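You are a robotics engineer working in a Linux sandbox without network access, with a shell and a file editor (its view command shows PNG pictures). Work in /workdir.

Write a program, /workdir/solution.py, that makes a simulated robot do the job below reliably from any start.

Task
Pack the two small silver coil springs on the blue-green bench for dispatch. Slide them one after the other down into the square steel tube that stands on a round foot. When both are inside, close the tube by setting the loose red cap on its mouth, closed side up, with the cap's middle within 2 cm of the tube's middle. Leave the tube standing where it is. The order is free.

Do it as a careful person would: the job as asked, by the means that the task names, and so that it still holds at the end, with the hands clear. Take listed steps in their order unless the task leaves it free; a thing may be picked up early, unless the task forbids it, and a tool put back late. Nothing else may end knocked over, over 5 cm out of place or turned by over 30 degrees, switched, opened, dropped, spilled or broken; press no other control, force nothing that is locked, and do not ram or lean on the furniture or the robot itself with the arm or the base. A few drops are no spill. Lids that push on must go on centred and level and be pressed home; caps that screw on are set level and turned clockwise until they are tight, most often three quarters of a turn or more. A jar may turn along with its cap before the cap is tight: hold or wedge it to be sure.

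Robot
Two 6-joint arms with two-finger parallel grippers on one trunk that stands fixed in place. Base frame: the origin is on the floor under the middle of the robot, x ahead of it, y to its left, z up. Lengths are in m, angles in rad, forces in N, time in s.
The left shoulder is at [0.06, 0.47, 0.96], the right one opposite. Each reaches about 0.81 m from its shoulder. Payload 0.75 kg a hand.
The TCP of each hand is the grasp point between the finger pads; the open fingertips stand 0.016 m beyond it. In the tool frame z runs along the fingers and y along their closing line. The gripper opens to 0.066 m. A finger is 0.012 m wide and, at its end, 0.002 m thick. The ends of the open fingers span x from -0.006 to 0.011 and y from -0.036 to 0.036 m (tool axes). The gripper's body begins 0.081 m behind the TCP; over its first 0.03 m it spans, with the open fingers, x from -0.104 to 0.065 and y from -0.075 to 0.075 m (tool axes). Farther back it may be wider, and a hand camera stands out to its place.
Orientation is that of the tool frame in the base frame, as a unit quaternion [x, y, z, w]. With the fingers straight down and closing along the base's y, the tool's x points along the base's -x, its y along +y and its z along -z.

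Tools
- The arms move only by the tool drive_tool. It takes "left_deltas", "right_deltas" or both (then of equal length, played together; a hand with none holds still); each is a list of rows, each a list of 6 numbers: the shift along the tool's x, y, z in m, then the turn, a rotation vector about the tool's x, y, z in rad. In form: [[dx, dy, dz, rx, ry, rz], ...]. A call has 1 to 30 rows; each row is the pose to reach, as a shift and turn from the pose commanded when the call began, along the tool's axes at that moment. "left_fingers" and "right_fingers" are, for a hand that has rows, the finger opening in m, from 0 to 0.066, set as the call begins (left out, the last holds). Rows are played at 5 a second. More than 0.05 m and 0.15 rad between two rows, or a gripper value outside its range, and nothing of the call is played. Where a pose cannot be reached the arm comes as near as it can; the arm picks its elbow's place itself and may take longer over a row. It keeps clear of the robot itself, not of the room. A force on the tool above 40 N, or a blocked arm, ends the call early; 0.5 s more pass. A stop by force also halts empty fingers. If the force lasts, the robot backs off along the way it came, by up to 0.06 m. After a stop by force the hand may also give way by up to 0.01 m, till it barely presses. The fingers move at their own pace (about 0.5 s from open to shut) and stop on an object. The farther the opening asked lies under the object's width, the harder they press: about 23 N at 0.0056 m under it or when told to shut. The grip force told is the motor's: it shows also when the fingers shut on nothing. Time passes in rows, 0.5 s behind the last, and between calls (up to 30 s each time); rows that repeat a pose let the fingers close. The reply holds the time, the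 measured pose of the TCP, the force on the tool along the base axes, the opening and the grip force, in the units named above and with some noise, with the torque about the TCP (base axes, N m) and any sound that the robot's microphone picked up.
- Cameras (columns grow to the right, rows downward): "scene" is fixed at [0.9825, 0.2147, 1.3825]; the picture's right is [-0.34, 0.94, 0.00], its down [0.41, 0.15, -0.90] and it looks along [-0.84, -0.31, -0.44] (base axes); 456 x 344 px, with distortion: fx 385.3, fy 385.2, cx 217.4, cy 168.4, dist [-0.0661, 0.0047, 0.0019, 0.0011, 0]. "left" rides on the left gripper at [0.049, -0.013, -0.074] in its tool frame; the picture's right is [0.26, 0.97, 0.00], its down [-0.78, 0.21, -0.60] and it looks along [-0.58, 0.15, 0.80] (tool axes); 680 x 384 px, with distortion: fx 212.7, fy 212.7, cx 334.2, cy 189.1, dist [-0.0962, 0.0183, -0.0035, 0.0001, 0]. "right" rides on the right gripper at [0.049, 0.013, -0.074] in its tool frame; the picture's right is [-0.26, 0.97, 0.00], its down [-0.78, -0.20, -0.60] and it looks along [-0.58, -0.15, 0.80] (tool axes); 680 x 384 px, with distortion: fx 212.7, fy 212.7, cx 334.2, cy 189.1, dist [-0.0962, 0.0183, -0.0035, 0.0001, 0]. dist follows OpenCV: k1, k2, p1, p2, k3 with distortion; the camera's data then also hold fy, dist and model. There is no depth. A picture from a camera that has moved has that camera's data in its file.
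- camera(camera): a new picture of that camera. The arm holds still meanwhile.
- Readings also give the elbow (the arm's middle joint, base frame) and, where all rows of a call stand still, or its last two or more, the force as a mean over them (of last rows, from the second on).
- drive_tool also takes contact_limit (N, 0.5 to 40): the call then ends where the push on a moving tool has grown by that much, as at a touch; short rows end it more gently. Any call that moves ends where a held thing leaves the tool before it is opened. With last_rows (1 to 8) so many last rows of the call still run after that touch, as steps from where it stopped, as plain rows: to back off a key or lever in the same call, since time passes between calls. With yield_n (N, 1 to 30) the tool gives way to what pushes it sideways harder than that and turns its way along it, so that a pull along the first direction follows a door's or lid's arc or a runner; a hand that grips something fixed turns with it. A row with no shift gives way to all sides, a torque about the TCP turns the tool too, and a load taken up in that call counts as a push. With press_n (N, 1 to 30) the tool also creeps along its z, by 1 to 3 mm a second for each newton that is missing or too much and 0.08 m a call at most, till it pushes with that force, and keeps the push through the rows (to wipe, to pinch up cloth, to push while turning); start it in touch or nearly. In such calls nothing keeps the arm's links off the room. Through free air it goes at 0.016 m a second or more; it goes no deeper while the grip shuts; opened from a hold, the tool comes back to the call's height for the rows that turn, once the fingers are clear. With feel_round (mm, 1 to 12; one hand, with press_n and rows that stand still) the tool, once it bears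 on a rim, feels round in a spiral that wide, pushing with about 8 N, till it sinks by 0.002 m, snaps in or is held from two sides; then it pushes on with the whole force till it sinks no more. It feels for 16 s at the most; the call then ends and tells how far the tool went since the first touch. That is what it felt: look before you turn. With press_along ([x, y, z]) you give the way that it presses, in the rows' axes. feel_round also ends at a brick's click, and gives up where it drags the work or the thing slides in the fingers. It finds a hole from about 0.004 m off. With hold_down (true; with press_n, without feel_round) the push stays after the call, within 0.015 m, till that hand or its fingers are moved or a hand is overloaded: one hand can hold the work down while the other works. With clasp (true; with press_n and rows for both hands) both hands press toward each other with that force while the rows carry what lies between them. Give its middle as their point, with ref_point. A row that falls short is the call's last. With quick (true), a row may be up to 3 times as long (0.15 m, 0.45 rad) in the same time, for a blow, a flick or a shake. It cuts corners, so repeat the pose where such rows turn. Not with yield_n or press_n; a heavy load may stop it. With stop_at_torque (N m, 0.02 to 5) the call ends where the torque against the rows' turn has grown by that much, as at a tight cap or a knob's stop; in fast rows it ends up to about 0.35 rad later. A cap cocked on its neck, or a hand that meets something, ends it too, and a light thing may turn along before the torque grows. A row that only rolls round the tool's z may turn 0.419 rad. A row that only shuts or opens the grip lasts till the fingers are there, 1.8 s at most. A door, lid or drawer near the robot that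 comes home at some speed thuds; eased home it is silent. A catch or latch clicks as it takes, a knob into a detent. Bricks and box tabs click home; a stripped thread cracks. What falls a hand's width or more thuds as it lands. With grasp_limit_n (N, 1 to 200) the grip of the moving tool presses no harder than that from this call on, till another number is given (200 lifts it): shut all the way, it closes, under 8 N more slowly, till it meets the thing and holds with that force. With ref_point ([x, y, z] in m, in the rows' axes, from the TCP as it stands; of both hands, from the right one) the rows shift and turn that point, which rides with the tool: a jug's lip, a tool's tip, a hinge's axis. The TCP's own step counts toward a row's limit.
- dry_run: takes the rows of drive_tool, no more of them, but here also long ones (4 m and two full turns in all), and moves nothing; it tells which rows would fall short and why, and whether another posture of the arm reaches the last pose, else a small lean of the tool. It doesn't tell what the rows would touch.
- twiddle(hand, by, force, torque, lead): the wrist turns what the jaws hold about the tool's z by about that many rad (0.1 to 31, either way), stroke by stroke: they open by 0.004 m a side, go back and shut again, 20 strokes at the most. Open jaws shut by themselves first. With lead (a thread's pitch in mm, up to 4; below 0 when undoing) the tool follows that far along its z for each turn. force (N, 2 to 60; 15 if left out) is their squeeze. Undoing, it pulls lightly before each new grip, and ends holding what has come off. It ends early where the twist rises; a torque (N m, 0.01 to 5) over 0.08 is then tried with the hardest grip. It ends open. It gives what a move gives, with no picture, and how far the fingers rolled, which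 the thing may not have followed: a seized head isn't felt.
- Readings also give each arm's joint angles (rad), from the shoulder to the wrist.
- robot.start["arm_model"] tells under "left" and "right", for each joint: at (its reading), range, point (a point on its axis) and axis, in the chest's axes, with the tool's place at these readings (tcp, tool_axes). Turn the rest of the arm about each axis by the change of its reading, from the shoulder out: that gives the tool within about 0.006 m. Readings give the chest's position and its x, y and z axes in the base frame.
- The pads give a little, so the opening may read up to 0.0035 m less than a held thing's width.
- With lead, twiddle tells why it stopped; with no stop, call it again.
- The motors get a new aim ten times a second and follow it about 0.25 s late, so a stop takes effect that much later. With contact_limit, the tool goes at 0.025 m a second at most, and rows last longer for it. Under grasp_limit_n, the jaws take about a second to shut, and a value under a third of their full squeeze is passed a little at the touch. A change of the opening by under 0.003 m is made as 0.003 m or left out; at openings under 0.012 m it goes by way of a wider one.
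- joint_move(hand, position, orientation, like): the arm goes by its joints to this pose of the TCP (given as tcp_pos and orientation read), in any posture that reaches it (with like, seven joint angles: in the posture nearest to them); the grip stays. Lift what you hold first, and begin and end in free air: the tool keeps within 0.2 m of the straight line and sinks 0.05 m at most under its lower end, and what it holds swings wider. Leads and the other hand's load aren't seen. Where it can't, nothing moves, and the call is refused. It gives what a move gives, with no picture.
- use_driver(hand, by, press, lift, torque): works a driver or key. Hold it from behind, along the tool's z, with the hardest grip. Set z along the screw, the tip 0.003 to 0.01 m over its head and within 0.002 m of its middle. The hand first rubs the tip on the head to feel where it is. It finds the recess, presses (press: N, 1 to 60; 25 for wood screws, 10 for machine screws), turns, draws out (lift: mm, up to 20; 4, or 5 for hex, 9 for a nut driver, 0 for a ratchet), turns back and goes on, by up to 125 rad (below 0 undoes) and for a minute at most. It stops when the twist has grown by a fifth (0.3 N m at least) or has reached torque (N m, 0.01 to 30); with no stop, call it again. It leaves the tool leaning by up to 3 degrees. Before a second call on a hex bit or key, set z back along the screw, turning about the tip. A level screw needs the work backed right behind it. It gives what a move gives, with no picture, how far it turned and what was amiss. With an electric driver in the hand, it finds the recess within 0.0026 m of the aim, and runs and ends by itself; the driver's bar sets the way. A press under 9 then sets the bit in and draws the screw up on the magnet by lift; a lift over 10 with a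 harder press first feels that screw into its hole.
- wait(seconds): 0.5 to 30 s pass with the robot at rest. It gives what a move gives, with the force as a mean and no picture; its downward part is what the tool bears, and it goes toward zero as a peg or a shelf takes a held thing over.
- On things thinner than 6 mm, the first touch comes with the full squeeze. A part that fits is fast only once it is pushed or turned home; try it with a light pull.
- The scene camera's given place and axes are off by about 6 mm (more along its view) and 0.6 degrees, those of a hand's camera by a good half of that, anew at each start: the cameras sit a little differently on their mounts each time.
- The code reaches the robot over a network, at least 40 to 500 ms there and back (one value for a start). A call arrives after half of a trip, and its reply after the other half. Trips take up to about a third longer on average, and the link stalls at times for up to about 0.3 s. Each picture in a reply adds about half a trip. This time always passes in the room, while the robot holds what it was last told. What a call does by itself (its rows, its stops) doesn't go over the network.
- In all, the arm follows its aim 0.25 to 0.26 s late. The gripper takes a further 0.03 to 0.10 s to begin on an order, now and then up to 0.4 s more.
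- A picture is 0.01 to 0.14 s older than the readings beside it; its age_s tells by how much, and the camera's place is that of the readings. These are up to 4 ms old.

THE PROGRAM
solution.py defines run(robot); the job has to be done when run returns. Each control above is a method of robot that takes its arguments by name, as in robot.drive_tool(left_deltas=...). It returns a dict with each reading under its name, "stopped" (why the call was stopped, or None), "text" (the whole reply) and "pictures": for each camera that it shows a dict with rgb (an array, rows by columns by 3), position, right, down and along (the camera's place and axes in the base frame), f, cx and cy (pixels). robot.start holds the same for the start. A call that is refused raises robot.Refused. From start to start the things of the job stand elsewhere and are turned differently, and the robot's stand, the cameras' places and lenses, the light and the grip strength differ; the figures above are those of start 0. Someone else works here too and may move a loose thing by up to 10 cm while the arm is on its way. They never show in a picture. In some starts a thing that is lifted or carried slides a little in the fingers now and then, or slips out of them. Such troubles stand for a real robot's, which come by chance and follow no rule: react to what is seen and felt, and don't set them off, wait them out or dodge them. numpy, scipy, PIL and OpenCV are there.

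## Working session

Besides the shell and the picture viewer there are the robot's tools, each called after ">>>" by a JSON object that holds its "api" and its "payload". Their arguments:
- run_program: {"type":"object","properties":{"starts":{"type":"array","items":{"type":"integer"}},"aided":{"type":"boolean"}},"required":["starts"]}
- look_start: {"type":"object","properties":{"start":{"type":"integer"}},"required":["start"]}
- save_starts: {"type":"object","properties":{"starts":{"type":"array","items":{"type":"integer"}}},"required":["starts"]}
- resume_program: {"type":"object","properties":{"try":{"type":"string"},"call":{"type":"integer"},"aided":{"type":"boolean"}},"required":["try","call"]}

Start 0 reads:
t: 0.0
left_tcp_pos: [0.2577, 0.1352, 1.1565]
left_orientation: [0.001, 1.0, 0.005, -0.002]
left_force: [0.0, 0.8, -0.9]
left_wrist_torque: [-0.06, -0.03, -0.01]
left_finger_gap: 0.066
left_grip_force: 0.1
left_joint angles: [1.038, 0.183, 0.0, 1.005, -0.002, 1.965, 1.035]
left_elbow: [0.117, 0.373, 1.244]
right_tcp_pos: [0.2616, -0.1251, 1.1567]
right_orientation: [0.0, 1.0, -0.004, -0.002]
right_force: [0.3, 0.3, 1.1]
right_wrist_torque: [-0.01, 0.01, 0.03]
right_finger_gap: 0.066
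right_grip_force: 0.0
right_joint angles: [1.042, 0.227, 0.0, 0.942, -0.002, 1.983, 1.04]
right_elbow: [0.1228, -0.362, 1.239]
chest position: [-0.0001, 0.0001, 0.96]
chest axes: [[1.0, 0.0, 0.0], [0.0, 1.0, 0.0], [0.0, 0.0, 1.0]]
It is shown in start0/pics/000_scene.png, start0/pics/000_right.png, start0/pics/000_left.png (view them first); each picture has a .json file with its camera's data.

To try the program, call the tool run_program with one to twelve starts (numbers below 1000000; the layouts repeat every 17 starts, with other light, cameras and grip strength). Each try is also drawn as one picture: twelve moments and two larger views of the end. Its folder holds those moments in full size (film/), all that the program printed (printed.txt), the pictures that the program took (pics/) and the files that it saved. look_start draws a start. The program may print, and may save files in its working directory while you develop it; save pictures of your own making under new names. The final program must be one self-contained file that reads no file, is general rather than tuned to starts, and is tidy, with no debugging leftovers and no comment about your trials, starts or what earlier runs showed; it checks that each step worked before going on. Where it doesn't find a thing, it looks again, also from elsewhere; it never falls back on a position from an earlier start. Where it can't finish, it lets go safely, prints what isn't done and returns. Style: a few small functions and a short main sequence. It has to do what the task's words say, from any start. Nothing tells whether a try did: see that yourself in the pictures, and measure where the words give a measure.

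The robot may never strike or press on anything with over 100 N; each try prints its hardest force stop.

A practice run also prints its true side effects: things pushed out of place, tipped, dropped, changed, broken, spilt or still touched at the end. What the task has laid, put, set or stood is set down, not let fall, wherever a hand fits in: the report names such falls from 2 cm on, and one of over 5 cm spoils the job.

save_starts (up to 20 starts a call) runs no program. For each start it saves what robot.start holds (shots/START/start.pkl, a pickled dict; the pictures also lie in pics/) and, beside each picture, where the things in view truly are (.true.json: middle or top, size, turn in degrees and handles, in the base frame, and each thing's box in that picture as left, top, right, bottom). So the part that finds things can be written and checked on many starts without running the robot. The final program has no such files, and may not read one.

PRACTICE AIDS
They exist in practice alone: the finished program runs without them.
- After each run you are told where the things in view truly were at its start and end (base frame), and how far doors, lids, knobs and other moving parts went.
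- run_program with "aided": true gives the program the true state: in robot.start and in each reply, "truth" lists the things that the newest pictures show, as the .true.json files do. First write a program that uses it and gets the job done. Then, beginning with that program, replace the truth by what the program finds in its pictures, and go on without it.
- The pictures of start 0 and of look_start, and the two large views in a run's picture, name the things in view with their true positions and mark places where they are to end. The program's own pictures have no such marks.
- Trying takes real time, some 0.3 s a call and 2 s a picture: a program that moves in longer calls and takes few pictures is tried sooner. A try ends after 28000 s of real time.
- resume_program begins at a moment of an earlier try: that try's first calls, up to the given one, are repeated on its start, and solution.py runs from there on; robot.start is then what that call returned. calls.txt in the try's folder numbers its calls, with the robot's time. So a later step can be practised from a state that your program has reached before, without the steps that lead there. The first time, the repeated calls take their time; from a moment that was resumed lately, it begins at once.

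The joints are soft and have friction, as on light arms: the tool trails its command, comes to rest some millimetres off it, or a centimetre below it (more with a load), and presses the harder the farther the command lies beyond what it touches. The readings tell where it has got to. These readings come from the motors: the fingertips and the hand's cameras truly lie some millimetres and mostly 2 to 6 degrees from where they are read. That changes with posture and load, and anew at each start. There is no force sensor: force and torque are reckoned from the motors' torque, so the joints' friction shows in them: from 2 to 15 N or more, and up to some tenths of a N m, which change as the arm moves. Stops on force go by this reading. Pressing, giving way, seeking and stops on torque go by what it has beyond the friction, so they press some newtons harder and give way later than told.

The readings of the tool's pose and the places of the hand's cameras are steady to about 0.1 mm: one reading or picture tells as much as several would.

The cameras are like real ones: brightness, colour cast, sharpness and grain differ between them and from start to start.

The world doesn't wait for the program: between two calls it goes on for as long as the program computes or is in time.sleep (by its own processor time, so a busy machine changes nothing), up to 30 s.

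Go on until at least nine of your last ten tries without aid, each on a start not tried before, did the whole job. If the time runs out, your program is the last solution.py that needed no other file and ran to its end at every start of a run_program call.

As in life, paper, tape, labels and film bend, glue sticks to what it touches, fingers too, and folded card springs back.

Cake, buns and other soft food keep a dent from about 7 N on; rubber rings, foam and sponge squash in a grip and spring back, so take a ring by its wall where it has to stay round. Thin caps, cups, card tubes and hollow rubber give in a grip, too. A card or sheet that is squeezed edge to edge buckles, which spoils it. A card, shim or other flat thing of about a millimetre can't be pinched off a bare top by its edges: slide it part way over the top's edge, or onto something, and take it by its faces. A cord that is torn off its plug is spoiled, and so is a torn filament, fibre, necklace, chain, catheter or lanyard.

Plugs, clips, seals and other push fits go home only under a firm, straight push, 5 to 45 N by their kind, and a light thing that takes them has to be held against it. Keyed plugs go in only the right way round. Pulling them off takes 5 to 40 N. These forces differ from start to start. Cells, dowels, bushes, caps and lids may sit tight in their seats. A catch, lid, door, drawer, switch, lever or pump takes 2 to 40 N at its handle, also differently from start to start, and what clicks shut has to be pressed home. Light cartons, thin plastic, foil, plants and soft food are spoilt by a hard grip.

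```bash
cd /workdir; ls -laR . | head -50; cat start0/pics/*.json; nproc; python3 -c "import cv2, numpy, scipy; print(cv2.__version__, numpy.__version__, scipy.__version__)"
```

```text
.:
total 16
drwxr-xr-x  4 agent agent 4096 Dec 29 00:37 .
drwxr-xr-x 22 root  root  4096 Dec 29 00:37 ..
drwxr-xr-x  2 agent agent 4096 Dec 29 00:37 pics
drwxr-xr-x  3 agent agent 4096 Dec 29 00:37 start0

./pics:
total 8
drwxr-xr-x 2 agent agent 4096 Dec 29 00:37 .
drwxr-xr-x 4 agent agent 4096 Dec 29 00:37 ..

./start0:
total 12
drwxr-xr-x 3 agent agent 4096 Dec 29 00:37 .
drwxr-xr-x 4 agent agent 4096 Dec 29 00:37 ..
drwxr-xr-x 2 agent agent 4096 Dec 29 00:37 pics

./start0/pics:
total 948
drwxr-xr-x 2 agent agent   4096 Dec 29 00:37 .
drwxr-xr-x 3 agent agent   4096 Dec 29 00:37 ..
-rw-r--r-- 1 agent agent    271 Jan  1  1970 000_left.json
-rw-r--r-- 1 agent agent 364616 Jan  1  1970 000_left.png
-rw-r--r-- 1 agent agent    279 Jan  1  1970 000_right.json
-rw-r--r-- 1 agent agent 349290 Jan  1  1970 000_right.png
-rw-r--r-- 1 agent agent    276 Jan  1  1970 000_scene.json
-rw-r--r-- 1 agent agent 228390 Jan  1  1970 000_scene.png
{"position": [0.2087, 0.1221, 1.23], "right": [-0.2539, 0.9671, 0.0119], "down": [0.7785, 0.197, 0.596], "along": [0.574, 0.1606, -0.803], "f": 212.7, "cx": 334.2, "cy": 189.1, "fy": 212.7, "dist": [-0.0962, 0.0183, -0.0035, 0.0001, 0], "model": "radial", "age_s": 0.088}{"position": [0.2138, -0.1113, 1.2302], "right": [0.2558, 0.9667, -0.0096], "down": [0.7778, -0.1999, 0.5958], "along": [0.574, -0.1599, -0.8031], "f": 212.7, "cx": 334.2, "cy": 189.1, "fy": 212.7, "dist": [-0.0962, 0.0183, -0.0035, 0.0001, 0], "model": "radial", "age_s": 0.089}{"position": [0.9825, 0.2147, 1.3825], "right": [-0.3421, 0.9397, 0.0], "down": [0.4142, 0.1508, -0.8976], "along":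 [-0.8435, -0.3071, -0.4408], "f": 385.3, "cx": 217.4, "cy": 168.4, "fy": 385.2, "dist": [-0.0661, 0.0047, 0.0019, 0.0011, 0], "model": "radial", "age_s": 0.105}2
4.12.0 2.3.5 1.16.1
```

View /workdir/start0/pics/000_scene.png

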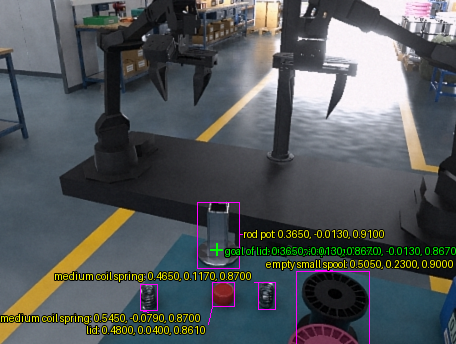

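View /workdir/start0/pics/000_left.png

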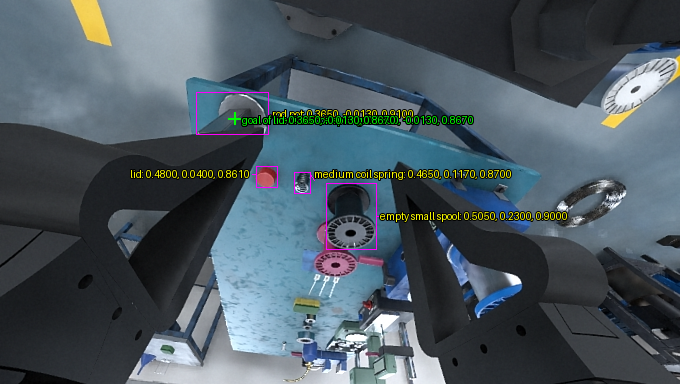

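View /workdir/start0/pics/000_right.png

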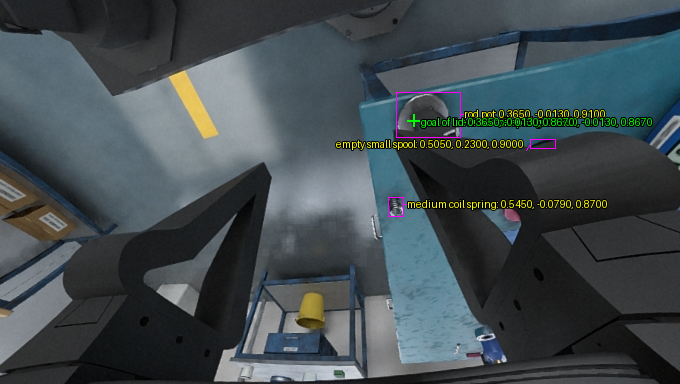

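>>> {"api": "save_starts", "payload": {"starts": [0,1,2,3,4,5,6,7,8,9,10,11,12,13,14,15,16]}}

```text
shots/0: start.pkl, pics/000_scene.true.json, pics/000_right.true.json, pics/000_left.true.json
shots/1: start.pkl, pics/000_scene.true.json, pics/000_right.true.json, pics/000_left.true.json
shots/2: start.pkl, pics/000_scene.true.json, pics/000_right.true.json, pics/000_left.true.json
shots/3: start.pkl, pics/000_scene.true.json, pics/000_right.true.json, pics/000_left.true.json
shots/4: start.pkl, pics/000_scene.true.json, pics/000_right.true.json, pics/000_left.true.json
shots/5: start.pkl, pics/000_scene.true.json, pics/000_right.true.json, pics/000_left.true.json
shots/6: start.pkl, pics/000_scene.true.json, pics/000_right.true.json, pics/000_left.true.json
shots/7: start.pkl, pics/000_scene.true.json, pics/000_right.true.json, pics/000_left.true.json
shots/8: start.pkl, pics/000_scene.true.json, pics/000_right.true.json, pics/000_left.true.json
shots/9: start.pkl, pics/000_scene.true.json, pics/000_right.true.json, pics/000_left.true.json
shots/10: start.pkl, pics/000_scene.true.json, pics/000_right.true.json, pics/000_left.true.json
shots/11: start.pkl, pics/000_scene.true.json, pics/000_right.true.json, pics/000_left.true.json
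shots/12: start.pkl, pics/000_scene.true.json, pics/000_right.true.json, pics/000_left.true.json
shots/13: start.pkl, pics/000_scene.true.json, pics/000_right.true.json, pics/000_left.true.json
shots/14: start.pkl, pics/000_scene.true.json, pics/000_right.true.json, pics/000_left.true.json
shots/15: start.pkl, pics/000_scene.true.json, pics/000_right.true.json, pics/000_left.true.json
shots/16: start.pkl, pics/000_scene.true.json, pics/000_right.true.json, pics/000_left.true.json
```

```bash
cd /workdir; ls shots/0 shots/0/pics; cat shots/0/pics/000_scene.true.json; echo; python3 -c "
import pickle
s=pickle.load(open('shots/0/start.pkl','rb'))
for k,v in s.items():
    if k=='pictures':
        for c,p in v.items(): print(c,{a:(b if a!='rgb' else b.shape) for a,b in p.items()})
    else: print(k,v)
"
```

```text
shots/0:
pics
start.pkl

shots/0/pics:
000_left.json
000_left.png
000_left.true.json
000_right.json
000_right.png
000_right.true.json
000_scene.json
000_scene.png
000_scene.true.json
{"time_s": 0.0, "things": [{"name": "medium coil spring", "centre": [0.465, 0.117, 0.87], "size": [0.028, 0.028, 0.04], "yaw": -85.0, "tilt": 0, "foot_top_z": [0.85, 0.89], "box": [258, 282, 275, 309]}, {"name": "rod pot", "centre": [0.365, -0.013, 0.91], "size": [0.09, 0.09, 0.12], "yaw": -165.0, "tilt": 0, "foot_top_z": [0.85, 0.97], "box": [197, 202, 239, 268]}, {"name": "medium coil spring", "centre": [0.545, -0.079, 0.87], "size": [0.028, 0.028, 0.04], "yaw": 84.0, "tilt": 0, "foot_top_z": [0.85, 0.89], "box": [140, 284, 157, 310]}, {"name": "lid", "centre": [0.48, 0.04, 0.861], "size": [0.04, 0.04, 0.022], "yaw": 0.0, "tilt": 0, "foot_top_z": [0.85, 0.872], "box": [212, 282, 234, 306]}, {"name": "empty small spool", "centre": [0.505, 0.23, 0.9], "size": [0.1, 0.1, 0.1], "yaw":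 -134.0, "tilt": 0, "foot_top_z": [0.85, 0.95], "box": [296, 271, 369, 344]}]}
stopped None
text t: 0.0
left_tcp_pos: [0.2577, 0.1352, 1.1565]
left_orientation: [0.001, 1.0, 0.005, -0.002]
left_force: [0.0, 0.8, -0.9]
left_wrist_torque: [-0.06, -0.03, -0.01]
left_finger_gap: 0.066
left_grip_force: 0.1
left_joint angles: [1.038, 0.183, 0.0, 1.005, -0.002, 1.965, 1.035]
left_elbow: [0.117, 0.373, 1.244]
right_tcp_pos: [0.2616, -0.1251, 1.1567]
right_orientation: [0.0, 1.0, -0.004, -0.002]
right_force: [0.3, 0.3, 1.1]
right_wrist_torque: [-0.01, 0.01, 0.03]
right_finger_gap: 0.066
right_grip_force: 0.0
right_joint angles: [1.042, 0.227, 0.0, 0.942, -0.002, 1.983, 1.04]
right_elbow: [0.1228, -0.362, 1.239]
chest position: [-0.0001, 0.0001, 0.96]
chest axes: [[1.0, 0.0, 0.0], [0.0, 1.0, 0.0], [0.0, 0.0, 1.0]]
t 0.0
left_tcp_pos [0.2577, 0.1352, 1.1565]
left_orientation [0.001, 1.0, 0.005, -0.002]
left_force [0.0, 0.8, -0.9]
left_wrist_torque [-0.06, -0.03, -0.01]
left_finger_gap 0.066
left_grip_force 0.1
left_joint angles [1.038, 0.183, 0.0, 1.005, -0.002, 1.965, 1.035]
left_elbow [0.117, 0.373, 1.244]
right_tcp_pos [0.2616, -0.1251, 1.1567]
right_orientation [0.0, 1.0, -0.004, -0.002]
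right_force [0.3, 0.3, 1.1]
right_wrist_torque [-0.01, 0.01, 0.03]
right_finger_gap 0.066
right_grip_force 0.0
right_joint angles [1.042, 0.227, 0.0, 0.942, -0.002, 1.983, 1.04]
right_elbow [0.1228, -0.362, 1.239]
chest position [-0.0001, 0.0001, 0.96]
chest axes [[1.0, 0.0, 0.0], [0.0, 1.0, 0.0], [0.0, 0.0, 1.0]]
scene {'position': array([0.9825, 0.2147, 1.3825]), 'right': array([-0.3421,  0.9397,  0.    ]), 'down': array([ 0.4142,  0.1508, -0.8976]), 'along': array([-0.8435, -0.3071, -0.4408]), 'f': 385.3, 'cx': 217.4, 'cy': 168.4, 'fy': 385.2, 'dist': array([-0.0661,  0.0047,  0.0019,  0.0011,  0.    ]), 'model': 'radial', 'age_s': 0.105, 'rgb': (344, 456, 3)}
right {'position': array([ 0.2138, -0.1113,  1.2302]), 'right': array([ 0.2558,  0.9667, -0.0096]), 'down': array([ 0.7778, -0.1999,  0.5958]), 'along': array([ 0.574 , -0.1599, -0.8031]), 'f': 212.7, 'cx': 334.2, 'cy': 189.1, 'fy': 212.7, 'dist': array([-0.0962,  0.0183, -0.0035,  0.0001,  0.    ]), 'model': 'radial', 'age_s': 0.089, 'rgb': (384, 680, 3)}
left {'position': array([0.2087, 0.1221, 1.23  ]), 'right': array([-0.2539,  0.9671,  0.0119]), 'down': array([0.7785, 0.197 , 0.596 ]), 'along': array([ 0.574 ,  0.1606, -0.803 ]), 'f': 212.7, 'cx': 334.2, 'cy': 189.1, 'fy': 212.7, 'dist': array([-0.0962,  0.0183, -0.0035,  0.0001,  0.    ]), 'model': 'radial', 'age_s': 0.088, 'rgb': (384, 680, 3)}
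arm_model {'left': {'at': [1.03847, 0.18274, 0.0, 1.00531, -0.00175, 1.96559, 1.03533], 'range': [[-3.05433, 3.05433], [-1.81514, 1.22173], [0.0, 0.0], [0.03491, 3.10669], [-3.05433, 3.05433], [-1.8326, 2.19911], [-3.05433, 3.05433]], 'point': [[0.06, 0.47, -0.048], [0.06, 0.47, 0.0], [0.06, 0.47, 0.0], [0.1174, 0.3726, 0.2842], [0.2115, 0.2127, 0.3589], [0.2586, 0.1328, 0.3962], [0.2581, 0.134, 0.2915]], 'axis': [[0.0, 0.0, -1.0], [0.8616, 0.5075, 0.0], [0.0, 0.0, 0.0], [0.8616, 0.5075, 0.0], [-0.4708, 0.7993, -0.3735], [0.8613, 0.5081, 0.0017], [0.0047, -0.0112, 0.9999]], 'slides': [False, False, False, False, False, False, False], 'tcp': [0.2578, 0.135, 0.1965], 'tool_axes': [[-1.0, 0.0016, 0.0039], [0.0016, 0.9999, 0.0112], [-0.0039, 0.0112, -0.9999]]}, 'right': {'at': [1.04231, 0.22707, 0.0, 0.94178, -0.00122, 1.98252, 1.04039], 'range': [[-3.05433, 3.05433], [-1.81514, 1.22173], [0.0, 0.0], [0.03491, 3.10669], [-3.05433, 3.05433], [-1.8326, 2.19911], [-3.05433, 3.05433]], 'point': [[0.06, -0.47, -0.0481], [0.06, -0.47, 0.0], [0.06, -0.47, 0.0], [0.1233, -0.3616, 0.2789], [0.2161, -0.2026, 0.3572], [0.2625, -0.1232, 0.3963], [0.2621, -0.1241, 0.2916]], 'axis': [[0.0, 0.0, 1.0], [-0.8636, 0.5042, 0.0], [0.0, 0.0, 0.0], [-0.8636, 0.5042, 0.0], [0.464, 0.7947, 0.3913], [-0.8633, 0.5046, -0.0011], [-0.004, -0.009, -1.0]], 'slides': [False, False, False, False, False, False, False], 'tcp': [0.2618, -0.125, 0.1966], 'tool_axes': [[-1.0, -0.0007, 0.0032], [-0.0007, 1.0, -0.009], [-0.0032, -0.009, -1.0]]}}
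```

```bash
cd /workdir; python3 -c "
import pickle,cv2,numpy as np
for c in ['scene','left','right']:
    ims=[]
    for i in range(17):
        s=pickle.load(open(f'shots/{i}/start.pkl','rb'))
        im=s['pictures'][c]['rgb'][:,:,::-1].copy()
        cv2.putText(im,str(i),(5,25),0,0.9,(0,255,255),2)
        ims.append(im)
    print(c,set(i.shape for i in ims))
    ims.append(ims[0]*0)
    for k in range(2):
        cv2.imwrite(f'/tmp/m_{c}_{k}.png',np.vstack([np.hstack(ims[k*9+j*3:k*9+j*3+3]) for j in range(3)]))
"
```

```text
scene {(344, 456, 3)}
left {(384, 680, 3)}
right {(384, 680, 3)}
```

View /tmp/m_scene_0.png

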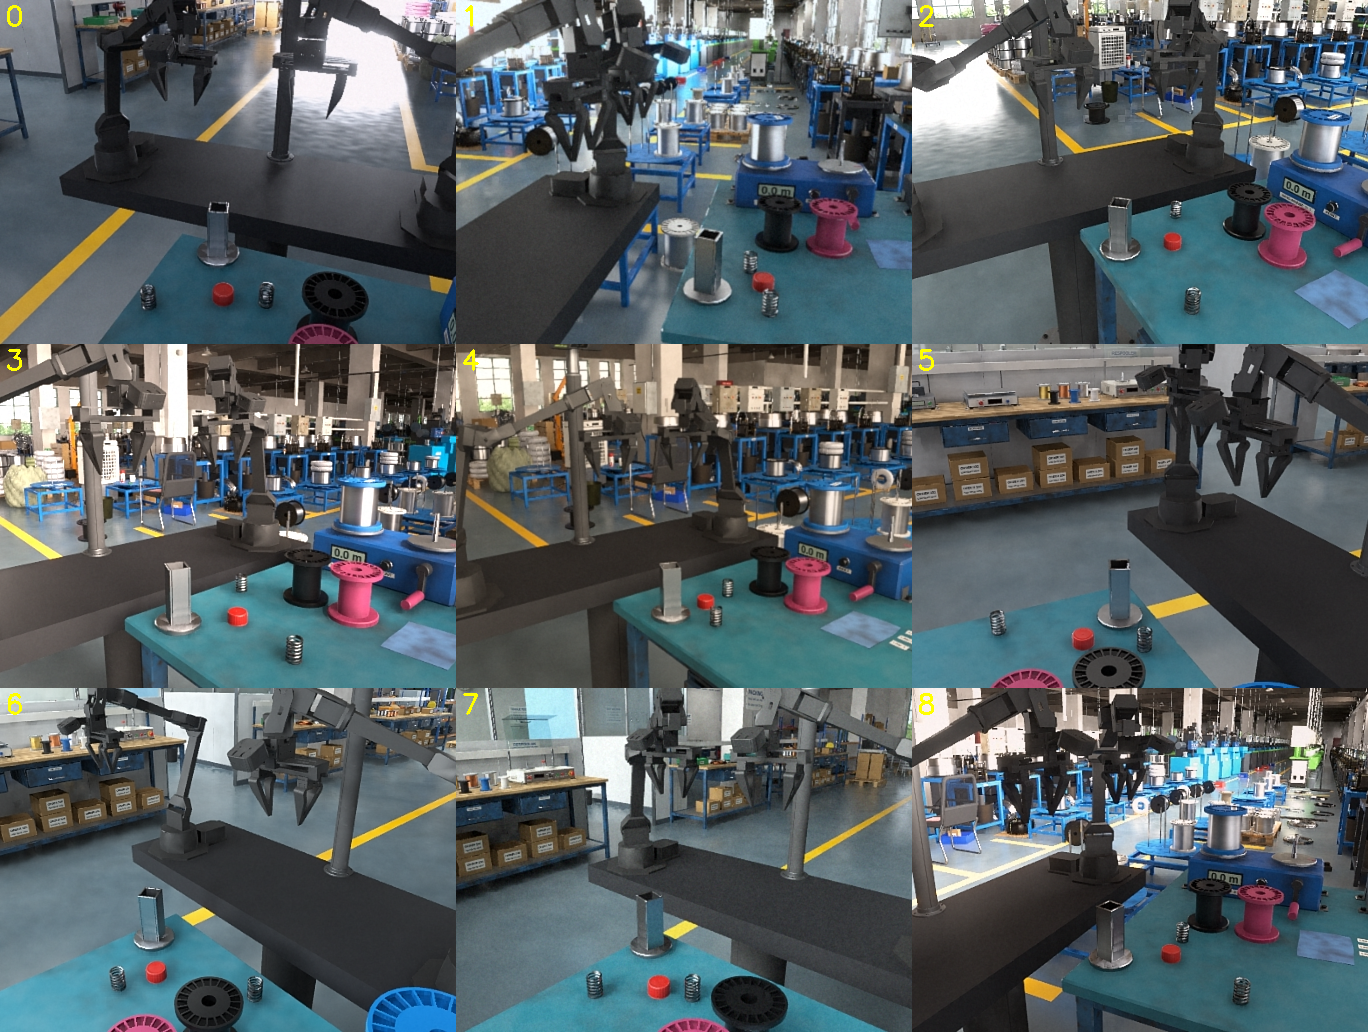

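View /tmp/m_scene_1.png

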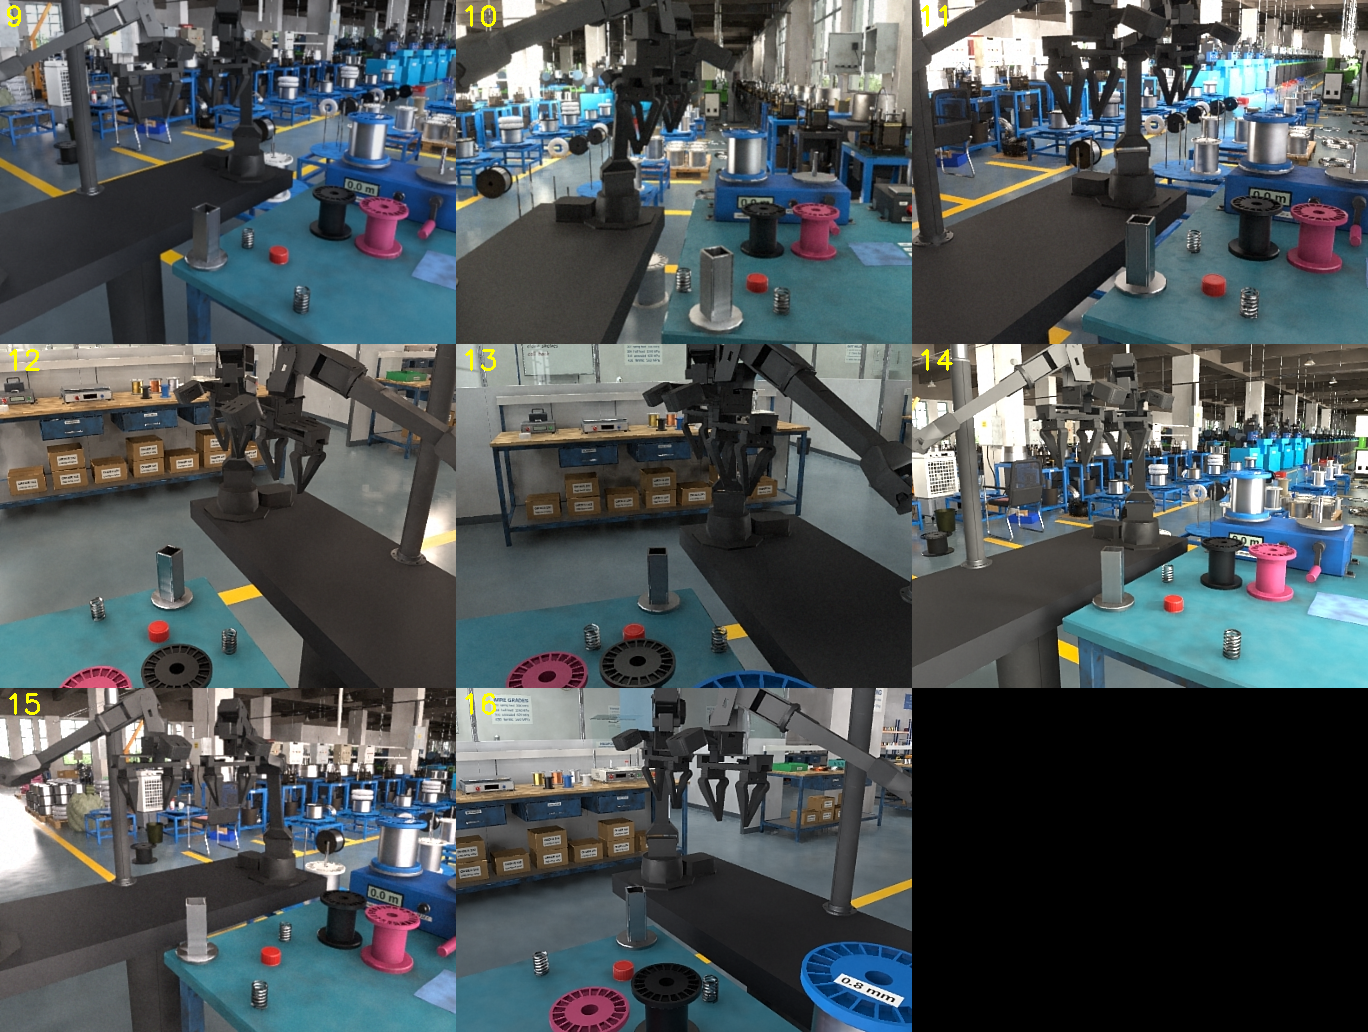

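```bash
cd /workdir; python3 -c "
import json,pickle
for i in range(17):
    s=pickle.load(open(f'shots/{i}/start.pkl','rb'))
    print(i, s['left_tcp_pos'], s['right_tcp_pos'], s['pictures']['scene']['position'],s['pictures']['scene']['along'],s['pictures']['scene']['f'],s['pictures']['left']['f'], s['chest position'])
    seen={}
    for c in ['scene','left','right']:
        for t in json.load(open(f'shots/{i}/pics/000_{c}.true.json'))['things']:
            seen.setdefault((t['name'],tuple(t['centre'])),[t,''])[1]+=c[0]
    for k in sorted(seen):
        t,c=seen[k]
        print('    ',t['name'],t['centre'],t['size'],t['yaw'],t['tilt'],t['foot_top_z'],c)
"
```

```text
0 [0.2577, 0.1352, 1.1565] [0.2616, -0.1251, 1.1567] [0.9825 0.2147 1.3825] [-0.8435 -0.3071 -0.4408] 385.3 212.7 [-0.0001, 0.0001, 0.96]
     empty small spool [0.505, 0.23, 0.9] [0.1, 0.1, 0.1] -134.0 0 [0.85, 0.95] slr
     lid [0.48, 0.04, 0.861] [0.04, 0.04, 0.022] 0.0 0 [0.85, 0.872] slr
     medium coil spring [0.465, 0.117, 0.87] [0.028, 0.028, 0.04] -85.0 0 [0.85, 0.89] slr
     medium coil spring [0.545, -0.079, 0.87] [0.028, 0.028, 0.04] 84.0 0 [0.85, 0.89] slr
     rod pot [0.365, -0.013, 0.91] [0.09, 0.09, 0.12] -165.0 0 [0.85, 0.97] slr
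1 [0.2596, 0.1299, 1.1562] [0.2601, -0.1268, 1.1563] [ 0.522  -0.6694  1.3093] [-0.2149  0.9257 -0.3112] 420.5 212.7 [-0.0001, 0.0, 0.96]
     empty small spool [0.555, 0.23, 0.9] [0.1, 0.1, 0.1] -134.0 0 [0.85, 0.95] slr
     lid [0.53, 0.04, 0.861] [0.04, 0.04, 0.022] 0.0 0 [0.85, 0.872] slr
     medium coil spring [0.502, 0.092, 0.87] [0.028, 0.028, 0.04] -168.0 0 [0.85, 0.89] slr
     medium coil spring [0.543, -0.038, 0.87] [0.028, 0.028, 0.04] -153.0 0 [0.85, 0.89] slr
     rod pot [0.429, 0.0, 0.91] [0.09, 0.09, 0.12] 79.0 0 [0.85, 0.97] slr
2 [0.3064, 0.1786, 1.1566] [0.2758, -0.0907, 1.1562] [ 0.9925 -0.3059  1.3465] [-0.8081  0.4311 -0.4014] 371.5 212.7 [0.0001, 0.0001, 0.9601]
     empty small spool [0.455, 0.28, 0.9] [0.1, 0.1, 0.1] -134.0 0 [0.85, 0.95] slr
     empty small spool [0.57, 0.28, 0.9] [0.1, 0.1, 0.1] -167.0 0 [0.85, 0.95] slrTraceback (most recent call last):
  File "<string>", line 12, in <module>
    print('    ',t['name'],t['centre'],t['size'],t['yaw'],t['tilt'],t['foot_top_z'],c)
                                       ~^^^^^^^^
KeyError: 'size'
```

```bash
cd /workdir; python3 -c "
import json,pickle
for i in range(17):
    s=pickle.load(open(f'shots/{i}/start.pkl','rb'))
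    print(i, s['left_tcp_pos'], s['right_tcp_pos'], s['pictures']['scene']['position'],s['pictures']['scene']['f'],s['pictures']['left']['f'],s['pictures']['right']['f'],s['pictures']['left']['cx'])
    seen={}
    for c in ['scene','left','right']:
        for t in json.load(open(f'shots/{i}/pics/000_{c}.true.json'))['things']:
            seen.setdefault((t['name'],tuple(t.get('centre',[0]))),[t,''])[1]+=c[0]
    for k in sorted(seen):
        t,c=seen[k]
        if 'size' in t: print('    ',t['name'][:12],t['centre'],t['size'] if i<1 or 'spool' in t['name'] and i<3 else '',t['yaw'],t['tilt'],c, end=';')
        elif i<3: print('   ',t)
    print()
"
```

```text
0 [0.2577, 0.1352, 1.1565] [0.2616, -0.1251, 1.1567] [0.9825 0.2147 1.3825] 385.3 212.7 212.7 334.2
     empty small  [0.505, 0.23, 0.9] [0.1, 0.1, 0.1] -134.0 0 slr;     lid [0.48, 0.04, 0.861] [0.04, 0.04, 0.022] 0.0 0 slr;     medium coil  [0.465, 0.117, 0.87] [0.028, 0.028, 0.04] -85.0 0 slr;     medium coil  [0.545, -0.079, 0.87] [0.028, 0.028, 0.04] 84.0 0 slr;     rod pot [0.365, -0.013, 0.91] [0.09, 0.09, 0.12] -165.0 0 slr;
1 [0.2596, 0.1299, 1.1562] [0.2601, -0.1268, 1.1563] [ 0.522  -0.6694  1.3093] 420.5 212.7 212.7 334.2
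     empty small  [0.555, 0.23, 0.9] [0.1, 0.1, 0.1] -134.0 0 slr;     lid [0.53, 0.04, 0.861]  0.0 0 slr;     medium coil  [0.502, 0.092, 0.87]  -168.0 0 slr;     medium coil  [0.543, -0.038, 0.87]  -153.0 0 slr;     rod pot [0.429, 0.0, 0.91]  79.0 0 slr;
2 [0.3064, 0.1786, 1.1566] [0.2758, -0.0907, 1.1562] [ 0.9925 -0.3059  1.3465] 371.5 212.7 212.7 334.2
     empty small  [0.455, 0.28, 0.9] [0.1, 0.1, 0.1] -134.0 0 slr;     empty small  [0.57, 0.28, 0.9] [0.1, 0.1, 0.1] -167.0 0 slr;    {'name': 'hand winder supply pin', 'centre': [0.42, 0.555, 0.963], 'moves': 'turns', 'axis': [0.0, 0.0, 1.0], 'pivot': [0.42, 0.555, 0.965], 'now': 0.0, 'shut_open': [0.0, 360.0], 'box': [377, 154, 431, 173]}
     lid [0.43, 0.09, 0.861]  0.0 0 slr;     medium coil  [0.33, 0.166, 0.87]  71.0 0 slr;     medium coil  [0.607, 0.014, 0.87]  153.0 0 slr;     rod pot [0.393, -0.02, 0.91]  -41.0 0 slr;     small wire s [0.42, 0.555, 1.027] [0.125, 0.125, 0.125] 102.0 0 slr;
3 [0.2725, 0.101, 1.1561] [0.3053, -0.1807, 1.1567] [ 0.9259 -0.5151  1.2155] 394.2 212.7 212.7 334.2
     empty small  [0.455, 0.18, 0.9]  -134.0 0 slr;     empty small  [0.57, 0.18, 0.9]  -167.0 0 slr;     lid [0.43, -0.01, 0.861]  0.0 0 slr;     medium coil  [0.332, 0.101, 0.87]  29.0 0 slr;     medium coil  [0.587, -0.037, 0.87]  121.0 0 slr;     rod pot [0.364, -0.104, 0.91]  158.0 0 slr;     small wire s [0.42, 0.455, 1.027]  102.0 0 slr;
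4 [0.2791, 0.081, 1.1559] [0.2619, -0.1257, 1.157] [ 1.2267 -0.649   1.3205] 449.3 212.7 212.7 334.2
     empty small  [0.505, 0.18, 0.9]  -134.0 0 slr;     empty small  [0.62, 0.18, 0.9]  -167.0 0 slr;     lid [0.48, -0.01, 0.861]  0.0 0 slr;     medium coil  [0.469, 0.071, 0.87]  -156.0 0 slr;     medium coil  [0.563, -0.051, 0.87]  101.0 0 slr;     rod pot [0.47, -0.104, 0.91]  -114.0 0 slr;     small wire s [0.47, 0.455, 1.027]  102.0 0 slr;
5 [0.2743, 0.0946, 1.156] [0.2563, -0.1363, 1.1814] [0.7284 0.6276 1.3702] 449.0 212.7 212.7 334.2
     empty small  [0.555, 0.18, 0.9]  -134.0 0 slr;     lid [0.53, -0.01, 0.861]  0.0 0 slr;     medium coil  [0.435, 0.048, 0.87]  -178.0 0 slr;     medium coil  [0.665, -0.108, 0.87]  -35.0 0 slr;     rod pot [0.438, -0.057, 0.91]  -111.0 0 slr;
6 [0.2566, 0.1349, 1.1568] [0.3006, -0.4698, 1.1586] [0.7604 0.5474 1.3643] 379.2 212.7 212.7 334.2
     empty small  [0.505, 0.23, 0.9]  -134.0 0 slr;     lid [0.48, 0.04, 0.861]  0.0 0 slr;     medium coil  [0.376, 0.202, 0.87]  -175.0 0 slr;     medium coil  [0.55, 0.019, 0.87]  77.0 0 slr;     rod pot [0.42, -0.063, 0.91]  37.0 0 slr;     small wire s [0.47, 0.505, 1.027]  102.0 0 slr;
7 [0.2599, 0.1303, 1.156] [0.2738, -0.098, 1.1562] [0.9383 0.4927 1.2887] 382.9 212.7 212.7 334.2
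     empty small  [0.555, 0.28, 0.9]  -134.0 0 slr;     lid [0.53, 0.09, 0.861]  0.0 0 slr;     medium coil  [0.504, 0.144, 0.87]  -109.0 0 slr;     medium coil  [0.609, 0.012, 0.87]  -114.0 0 slr;     rod pot [0.436, -0.024, 0.91]  -13.0 0 slr;
8 [0.3076, 0.1765, 1.1566] [0.2751, -0.0926, 1.1564] [ 0.7163 -0.635   1.2708] 394.8 212.7 212.7 334.2
     empty small  [0.505, 0.23, 0.9]  -134.0 0 slr;     empty small  [0.62, 0.23, 0.9]  -167.0 0 slr;     lid [0.48, 0.04, 0.861]  0.0 0 slr;     medium coil  [0.477, 0.121, 0.87]  -140.0 0 slr;     medium coil  [0.637, -0.042, 0.87]  12.0 0 slr;     rod pot [0.374, -0.02, 0.91]  -13.0 0 slr;     small wire s [0.47, 0.505, 1.027]  102.0 0 slr;
9 [0.2726, 0.1009, 1.1565] [0.2664, -0.1142, 1.1561] [ 0.8487 -0.5538  1.2878] 380.2 212.7 212.7 334.2
     empty small  [0.505, 0.23, 0.9]  -134.0 0 slr;     lid [0.48, 0.04, 0.861]  0.0 0 slr;     medium coil  [0.399, 0.039, 0.87]  151.0 0 slr;     medium coil  [0.598, -0.069, 0.87]  99.0 0 slr;     rod pot [0.37, -0.063, 0.91]  -179.0 0 slr;
10 [0.2721, 0.1005, 1.1561] [0.2552, -0.1385, 1.1569] [ 0.3594 -0.7325  1.2413] 432.1 212.7 212.7 334.2
     empty small  [0.455, 0.23, 0.9]  -134.0 0 slr;     empty small  [0.57, 0.23, 0.9]  -167.0 0 slr;     lid [0.43, 0.04, 0.861]  0.0 0 slr;     medium coil  [0.293, 0.02, 0.87]  176.0 0 slr;     medium coil  [0.465, -0.042, 0.87]  -73.0 0 slr;     rod pot [0.355, -0.076, 0.91]  -60.0 0 slr;
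11 [0.2958, 0.1952, 1.1564] [0.2751, -0.0931, 1.1565] [ 0.6086 -0.6005  1.2297] 445.5 212.7 212.7 334.2
     empty small  [0.455, 0.23, 0.9]  -134.0 0 slr;     empty small  [0.57, 0.23, 0.9]  -167.0 0 slr;     lid [0.43, 0.04, 0.861]  0.0 0 slr;     medium coil  [0.347, 0.176, 0.87]  -92.0 0 slr;     medium coil  [0.499, -0.006, 0.87]  -35.0 0 slr;     rod pot [0.313, 0.003, 0.91]  -80.0 0 slr;     small wire s [0.42, 0.505, 1.027]  102.0 0 slr;
12 [0.2677, 0.113, 1.1566] [0.2704, -0.1062, 1.1557] [0.6277 0.6457 1.3794] 415.5 212.7 212.7 334.2
     empty small  [0.505, 0.23, 0.9]  -134.0 0 slr;     lid [0.48, 0.04, 0.861]  0.0 0 slr;     medium coil  [0.375, 0.128, 0.87]  -129.0 0 slr;     medium coil  [0.576, -0.063, 0.87]  -89.0 0 slr;     rod pot [0.42, -0.062, 0.91]  35.0 0 slr;
13 [0.2792, 0.0808, 1.1557] [0.2614, -0.126, 1.156] [0.5226 0.6337 1.3075] 420.3 212.7 212.7 334.2
     empty small  [0.455, 0.18, 0.9]  -134.0 0 slr;     empty small  [0.57, 0.18, 0.9]  -167.0 0 slr;     lid [0.43, -0.01, 0.861]  0.0 0 slr;     medium coil  [0.294, 0.061, 0.87]  131.0 0 slr;     medium coil  [0.504, -0.006, 0.87]  114.0 0 slr;     rod pot [0.358, -0.119, 0.91]  -104.0 0 slr;     small wire s [0.42, 0.455, 1.027]  102.0 0 slr;
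14 [0.2683, 0.1123, 1.1567] [0.2794, -0.0779, 1.1558] [ 0.7773 -0.5931  1.1947] 380.9 212.7 212.7 334.2
     empty small  [0.455, 0.23, 0.9]  -134.0 0 slr;     empty small  [0.57, 0.23, 0.9]  -167.0 0 slr;     lid [0.43, 0.04, 0.861]  0.0 0 slr;     medium coil  [0.345, 0.164, 0.87]  79.0 0 slr;     medium coil  [0.592, -0.06, 0.87]  178.0 0 slr;     rod pot [0.314, -0.009, 0.91]  27.0 0 slr;     small wire s [0.42, 0.505, 1.027]  102.0 0 slr;
15 [0.2734, 0.0986, 1.1561] [0.2719, -0.1014, 1.1561] [ 0.9504 -0.4235  1.2453] 367.3 212.7 212.7 334.2
     empty small  [0.505, 0.23, 0.9]  -134.0 0 slr;     lid [0.48, 0.04, 0.861]  0.0 0 slr;     medium coil  [0.435, 0.126, 0.87]  54.0 0 slr;     medium coil  [0.572, -0.072, 0.87]  -28.0 0 slr;     rod pot [0.371, -0.066, 0.91]  -122.0 0 slr;
16 [0.2742, 0.0968, 1.1561] [0.2546, -0.1386, 1.1565] [0.7222 0.6111 1.2883] 416.1 212.7 212.7 334.2
     empty small  [0.455, 0.18, 0.9]  -134.0 0 slr;     empty small  [0.57, 0.18, 0.9]  -167.0 0 slr;     lid [0.43, -0.01, 0.861]  0.0 0 slr;     medium coil  [0.34, 0.136, 0.87]  79.0 0 slr;     medium coil  [0.557, -0.102, 0.87]  -159.0 0 slr;     rod pot [0.344, -0.117, 0.91]  -112.0 0 slr;     small wire s [0.42, 0.455, 1.027]  102.0 0 slr;
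```

```bash
cd /workdir; python3 -c "
import pickle,cv2,numpy as np,json
rows=[]
for i in [0,3,6,11]:
    s=pickle.load(open(f'shots/{i}/start.pkl','rb'))
    im=s['pictures']['scene']['rgb'][:,:,::-1]
    r=[]
    for t in json.load(open(f'shots/{i}/pics/000_scene.true.json'))['things']:
        if t['name'] in('rod pot','lid','medium coil spring'):
            b=t['box'];cx=(b[0]+b[2])/2;cy=(b[1]+b[3])/2
            h=45 if t['name']=='rod pot' else 22
            c=cv2.getRectSubPix(np.ascontiguousarray(im),(2*h,2*h),(cx,cy))
            r.append(cv2.resize(c,(300,300),interpolation=cv2.INTER_CUBIC))
    rows.append(np.hstack(r))
cv2.imwrite('/tmp/a.png',np.vstack(rows))
"
```

```text
(no output)
```

View /tmp/a.png

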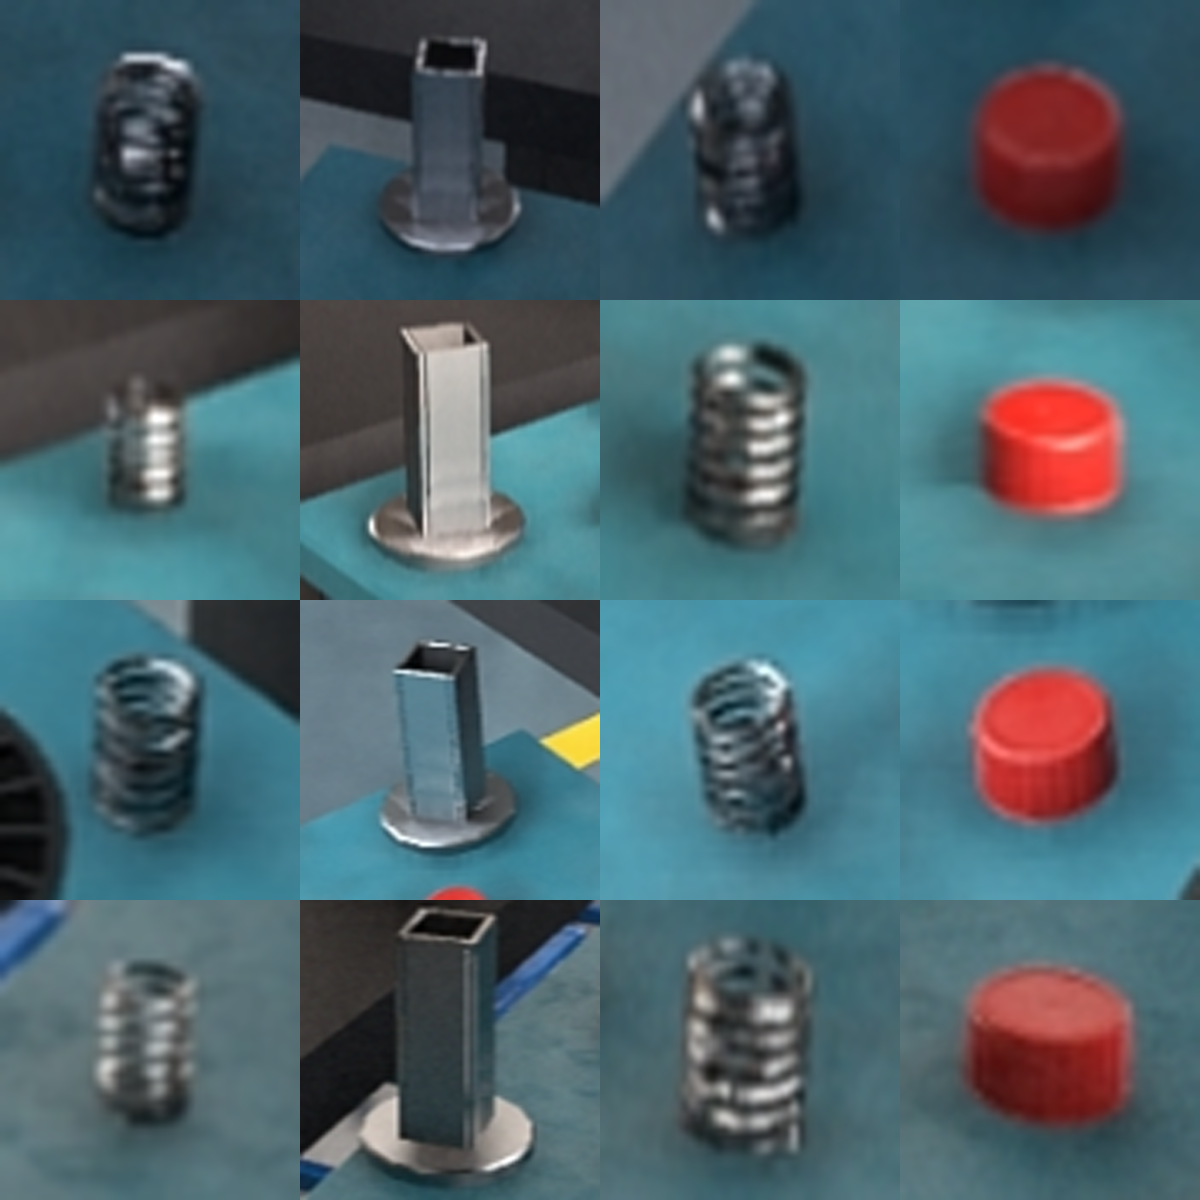

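```bash
mkdir -p /workdir/dev; cd /workdir; cat > dev/c1.py <<'E'
import json,pickle,cv2,numpy as np
from scipy.spatial.transform import Rotation as Rot
from scipy.optimize import least_squares
def proj(p,P,R=None,t=None):
    R0=np.array([p['right'],p['down'],p['along']]).T
    R=R0 if R is None else R; t=p['position'] if t is None else t
    K=np.array([[p['f'],0,p['cx']],[0,p['fy'],p['cy']],[0,0,1]])
    X=(np.array(P)-t)@R
    return cv2.projectPoints(X.reshape(-1,1,3),np.zeros(3),np.zeros(3),K,p['dist'])[0].reshape(-1,2)
for i in range(17):
    s=pickle.load(open(f'shots/{i}/start.pkl','rb'))
    for c in ['scene','left','right']:
        p=s['pictures'][c]; out=[]
        for t in json.load(open(f'shots/{i}/pics/000_{c}.true.json'))['things']:
            if t['name'] in('lid','medium coil spring'):
                b=t['box'];uv=proj(p,[t['centre']])[0]
                out.append(np.round(np.array([(b[0]+b[2])/2,(b[1]+b[3])/2])-uv,1).tolist())
        print(i,c,out,end=' | ')
    print()
E
python3 dev/c1.py
```

```text
0 scene [[1.9, -0.6], [1.4, -2.2], [1.4, -0.9]] | Traceback (most recent call last):
  File "/workdir/dev/c1.py", line 16, in <module>
    b=t['box'];uv=proj(p,[t['centre']])[0]
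      ~^^^^^^^
KeyError: 'box'
```

```bash
cd /workdir; python3 -c "
import pickle,cv2,numpy as np,json
r=[]
for i,(x,y) in [(5,(320,70)),(16,(225,65)),(7,(320,65)),(15,(165,75)),(6,(280,75)),(10,(190,80))]:
    s=pickle.load(open(f'shots/{i}/start.pkl','rb'))
    im=s['pictures']['scene']['rgb'][:,:,::-1]
    c=cv2.getRectSubPix(np.ascontiguousarray(im),(170,170),(x,y+10))
    c=(255*(c/255.)**0.6).astype(np.uint8)
    r.append(cv2.resize(c,(450,450),interpolation=cv2.INTER_CUBIC))
cv2.imwrite('/tmp/a.png',np.vstack([np.hstack(r[:3]),np.hstack(r[3:])]))
"
```

```text
(no output)
```

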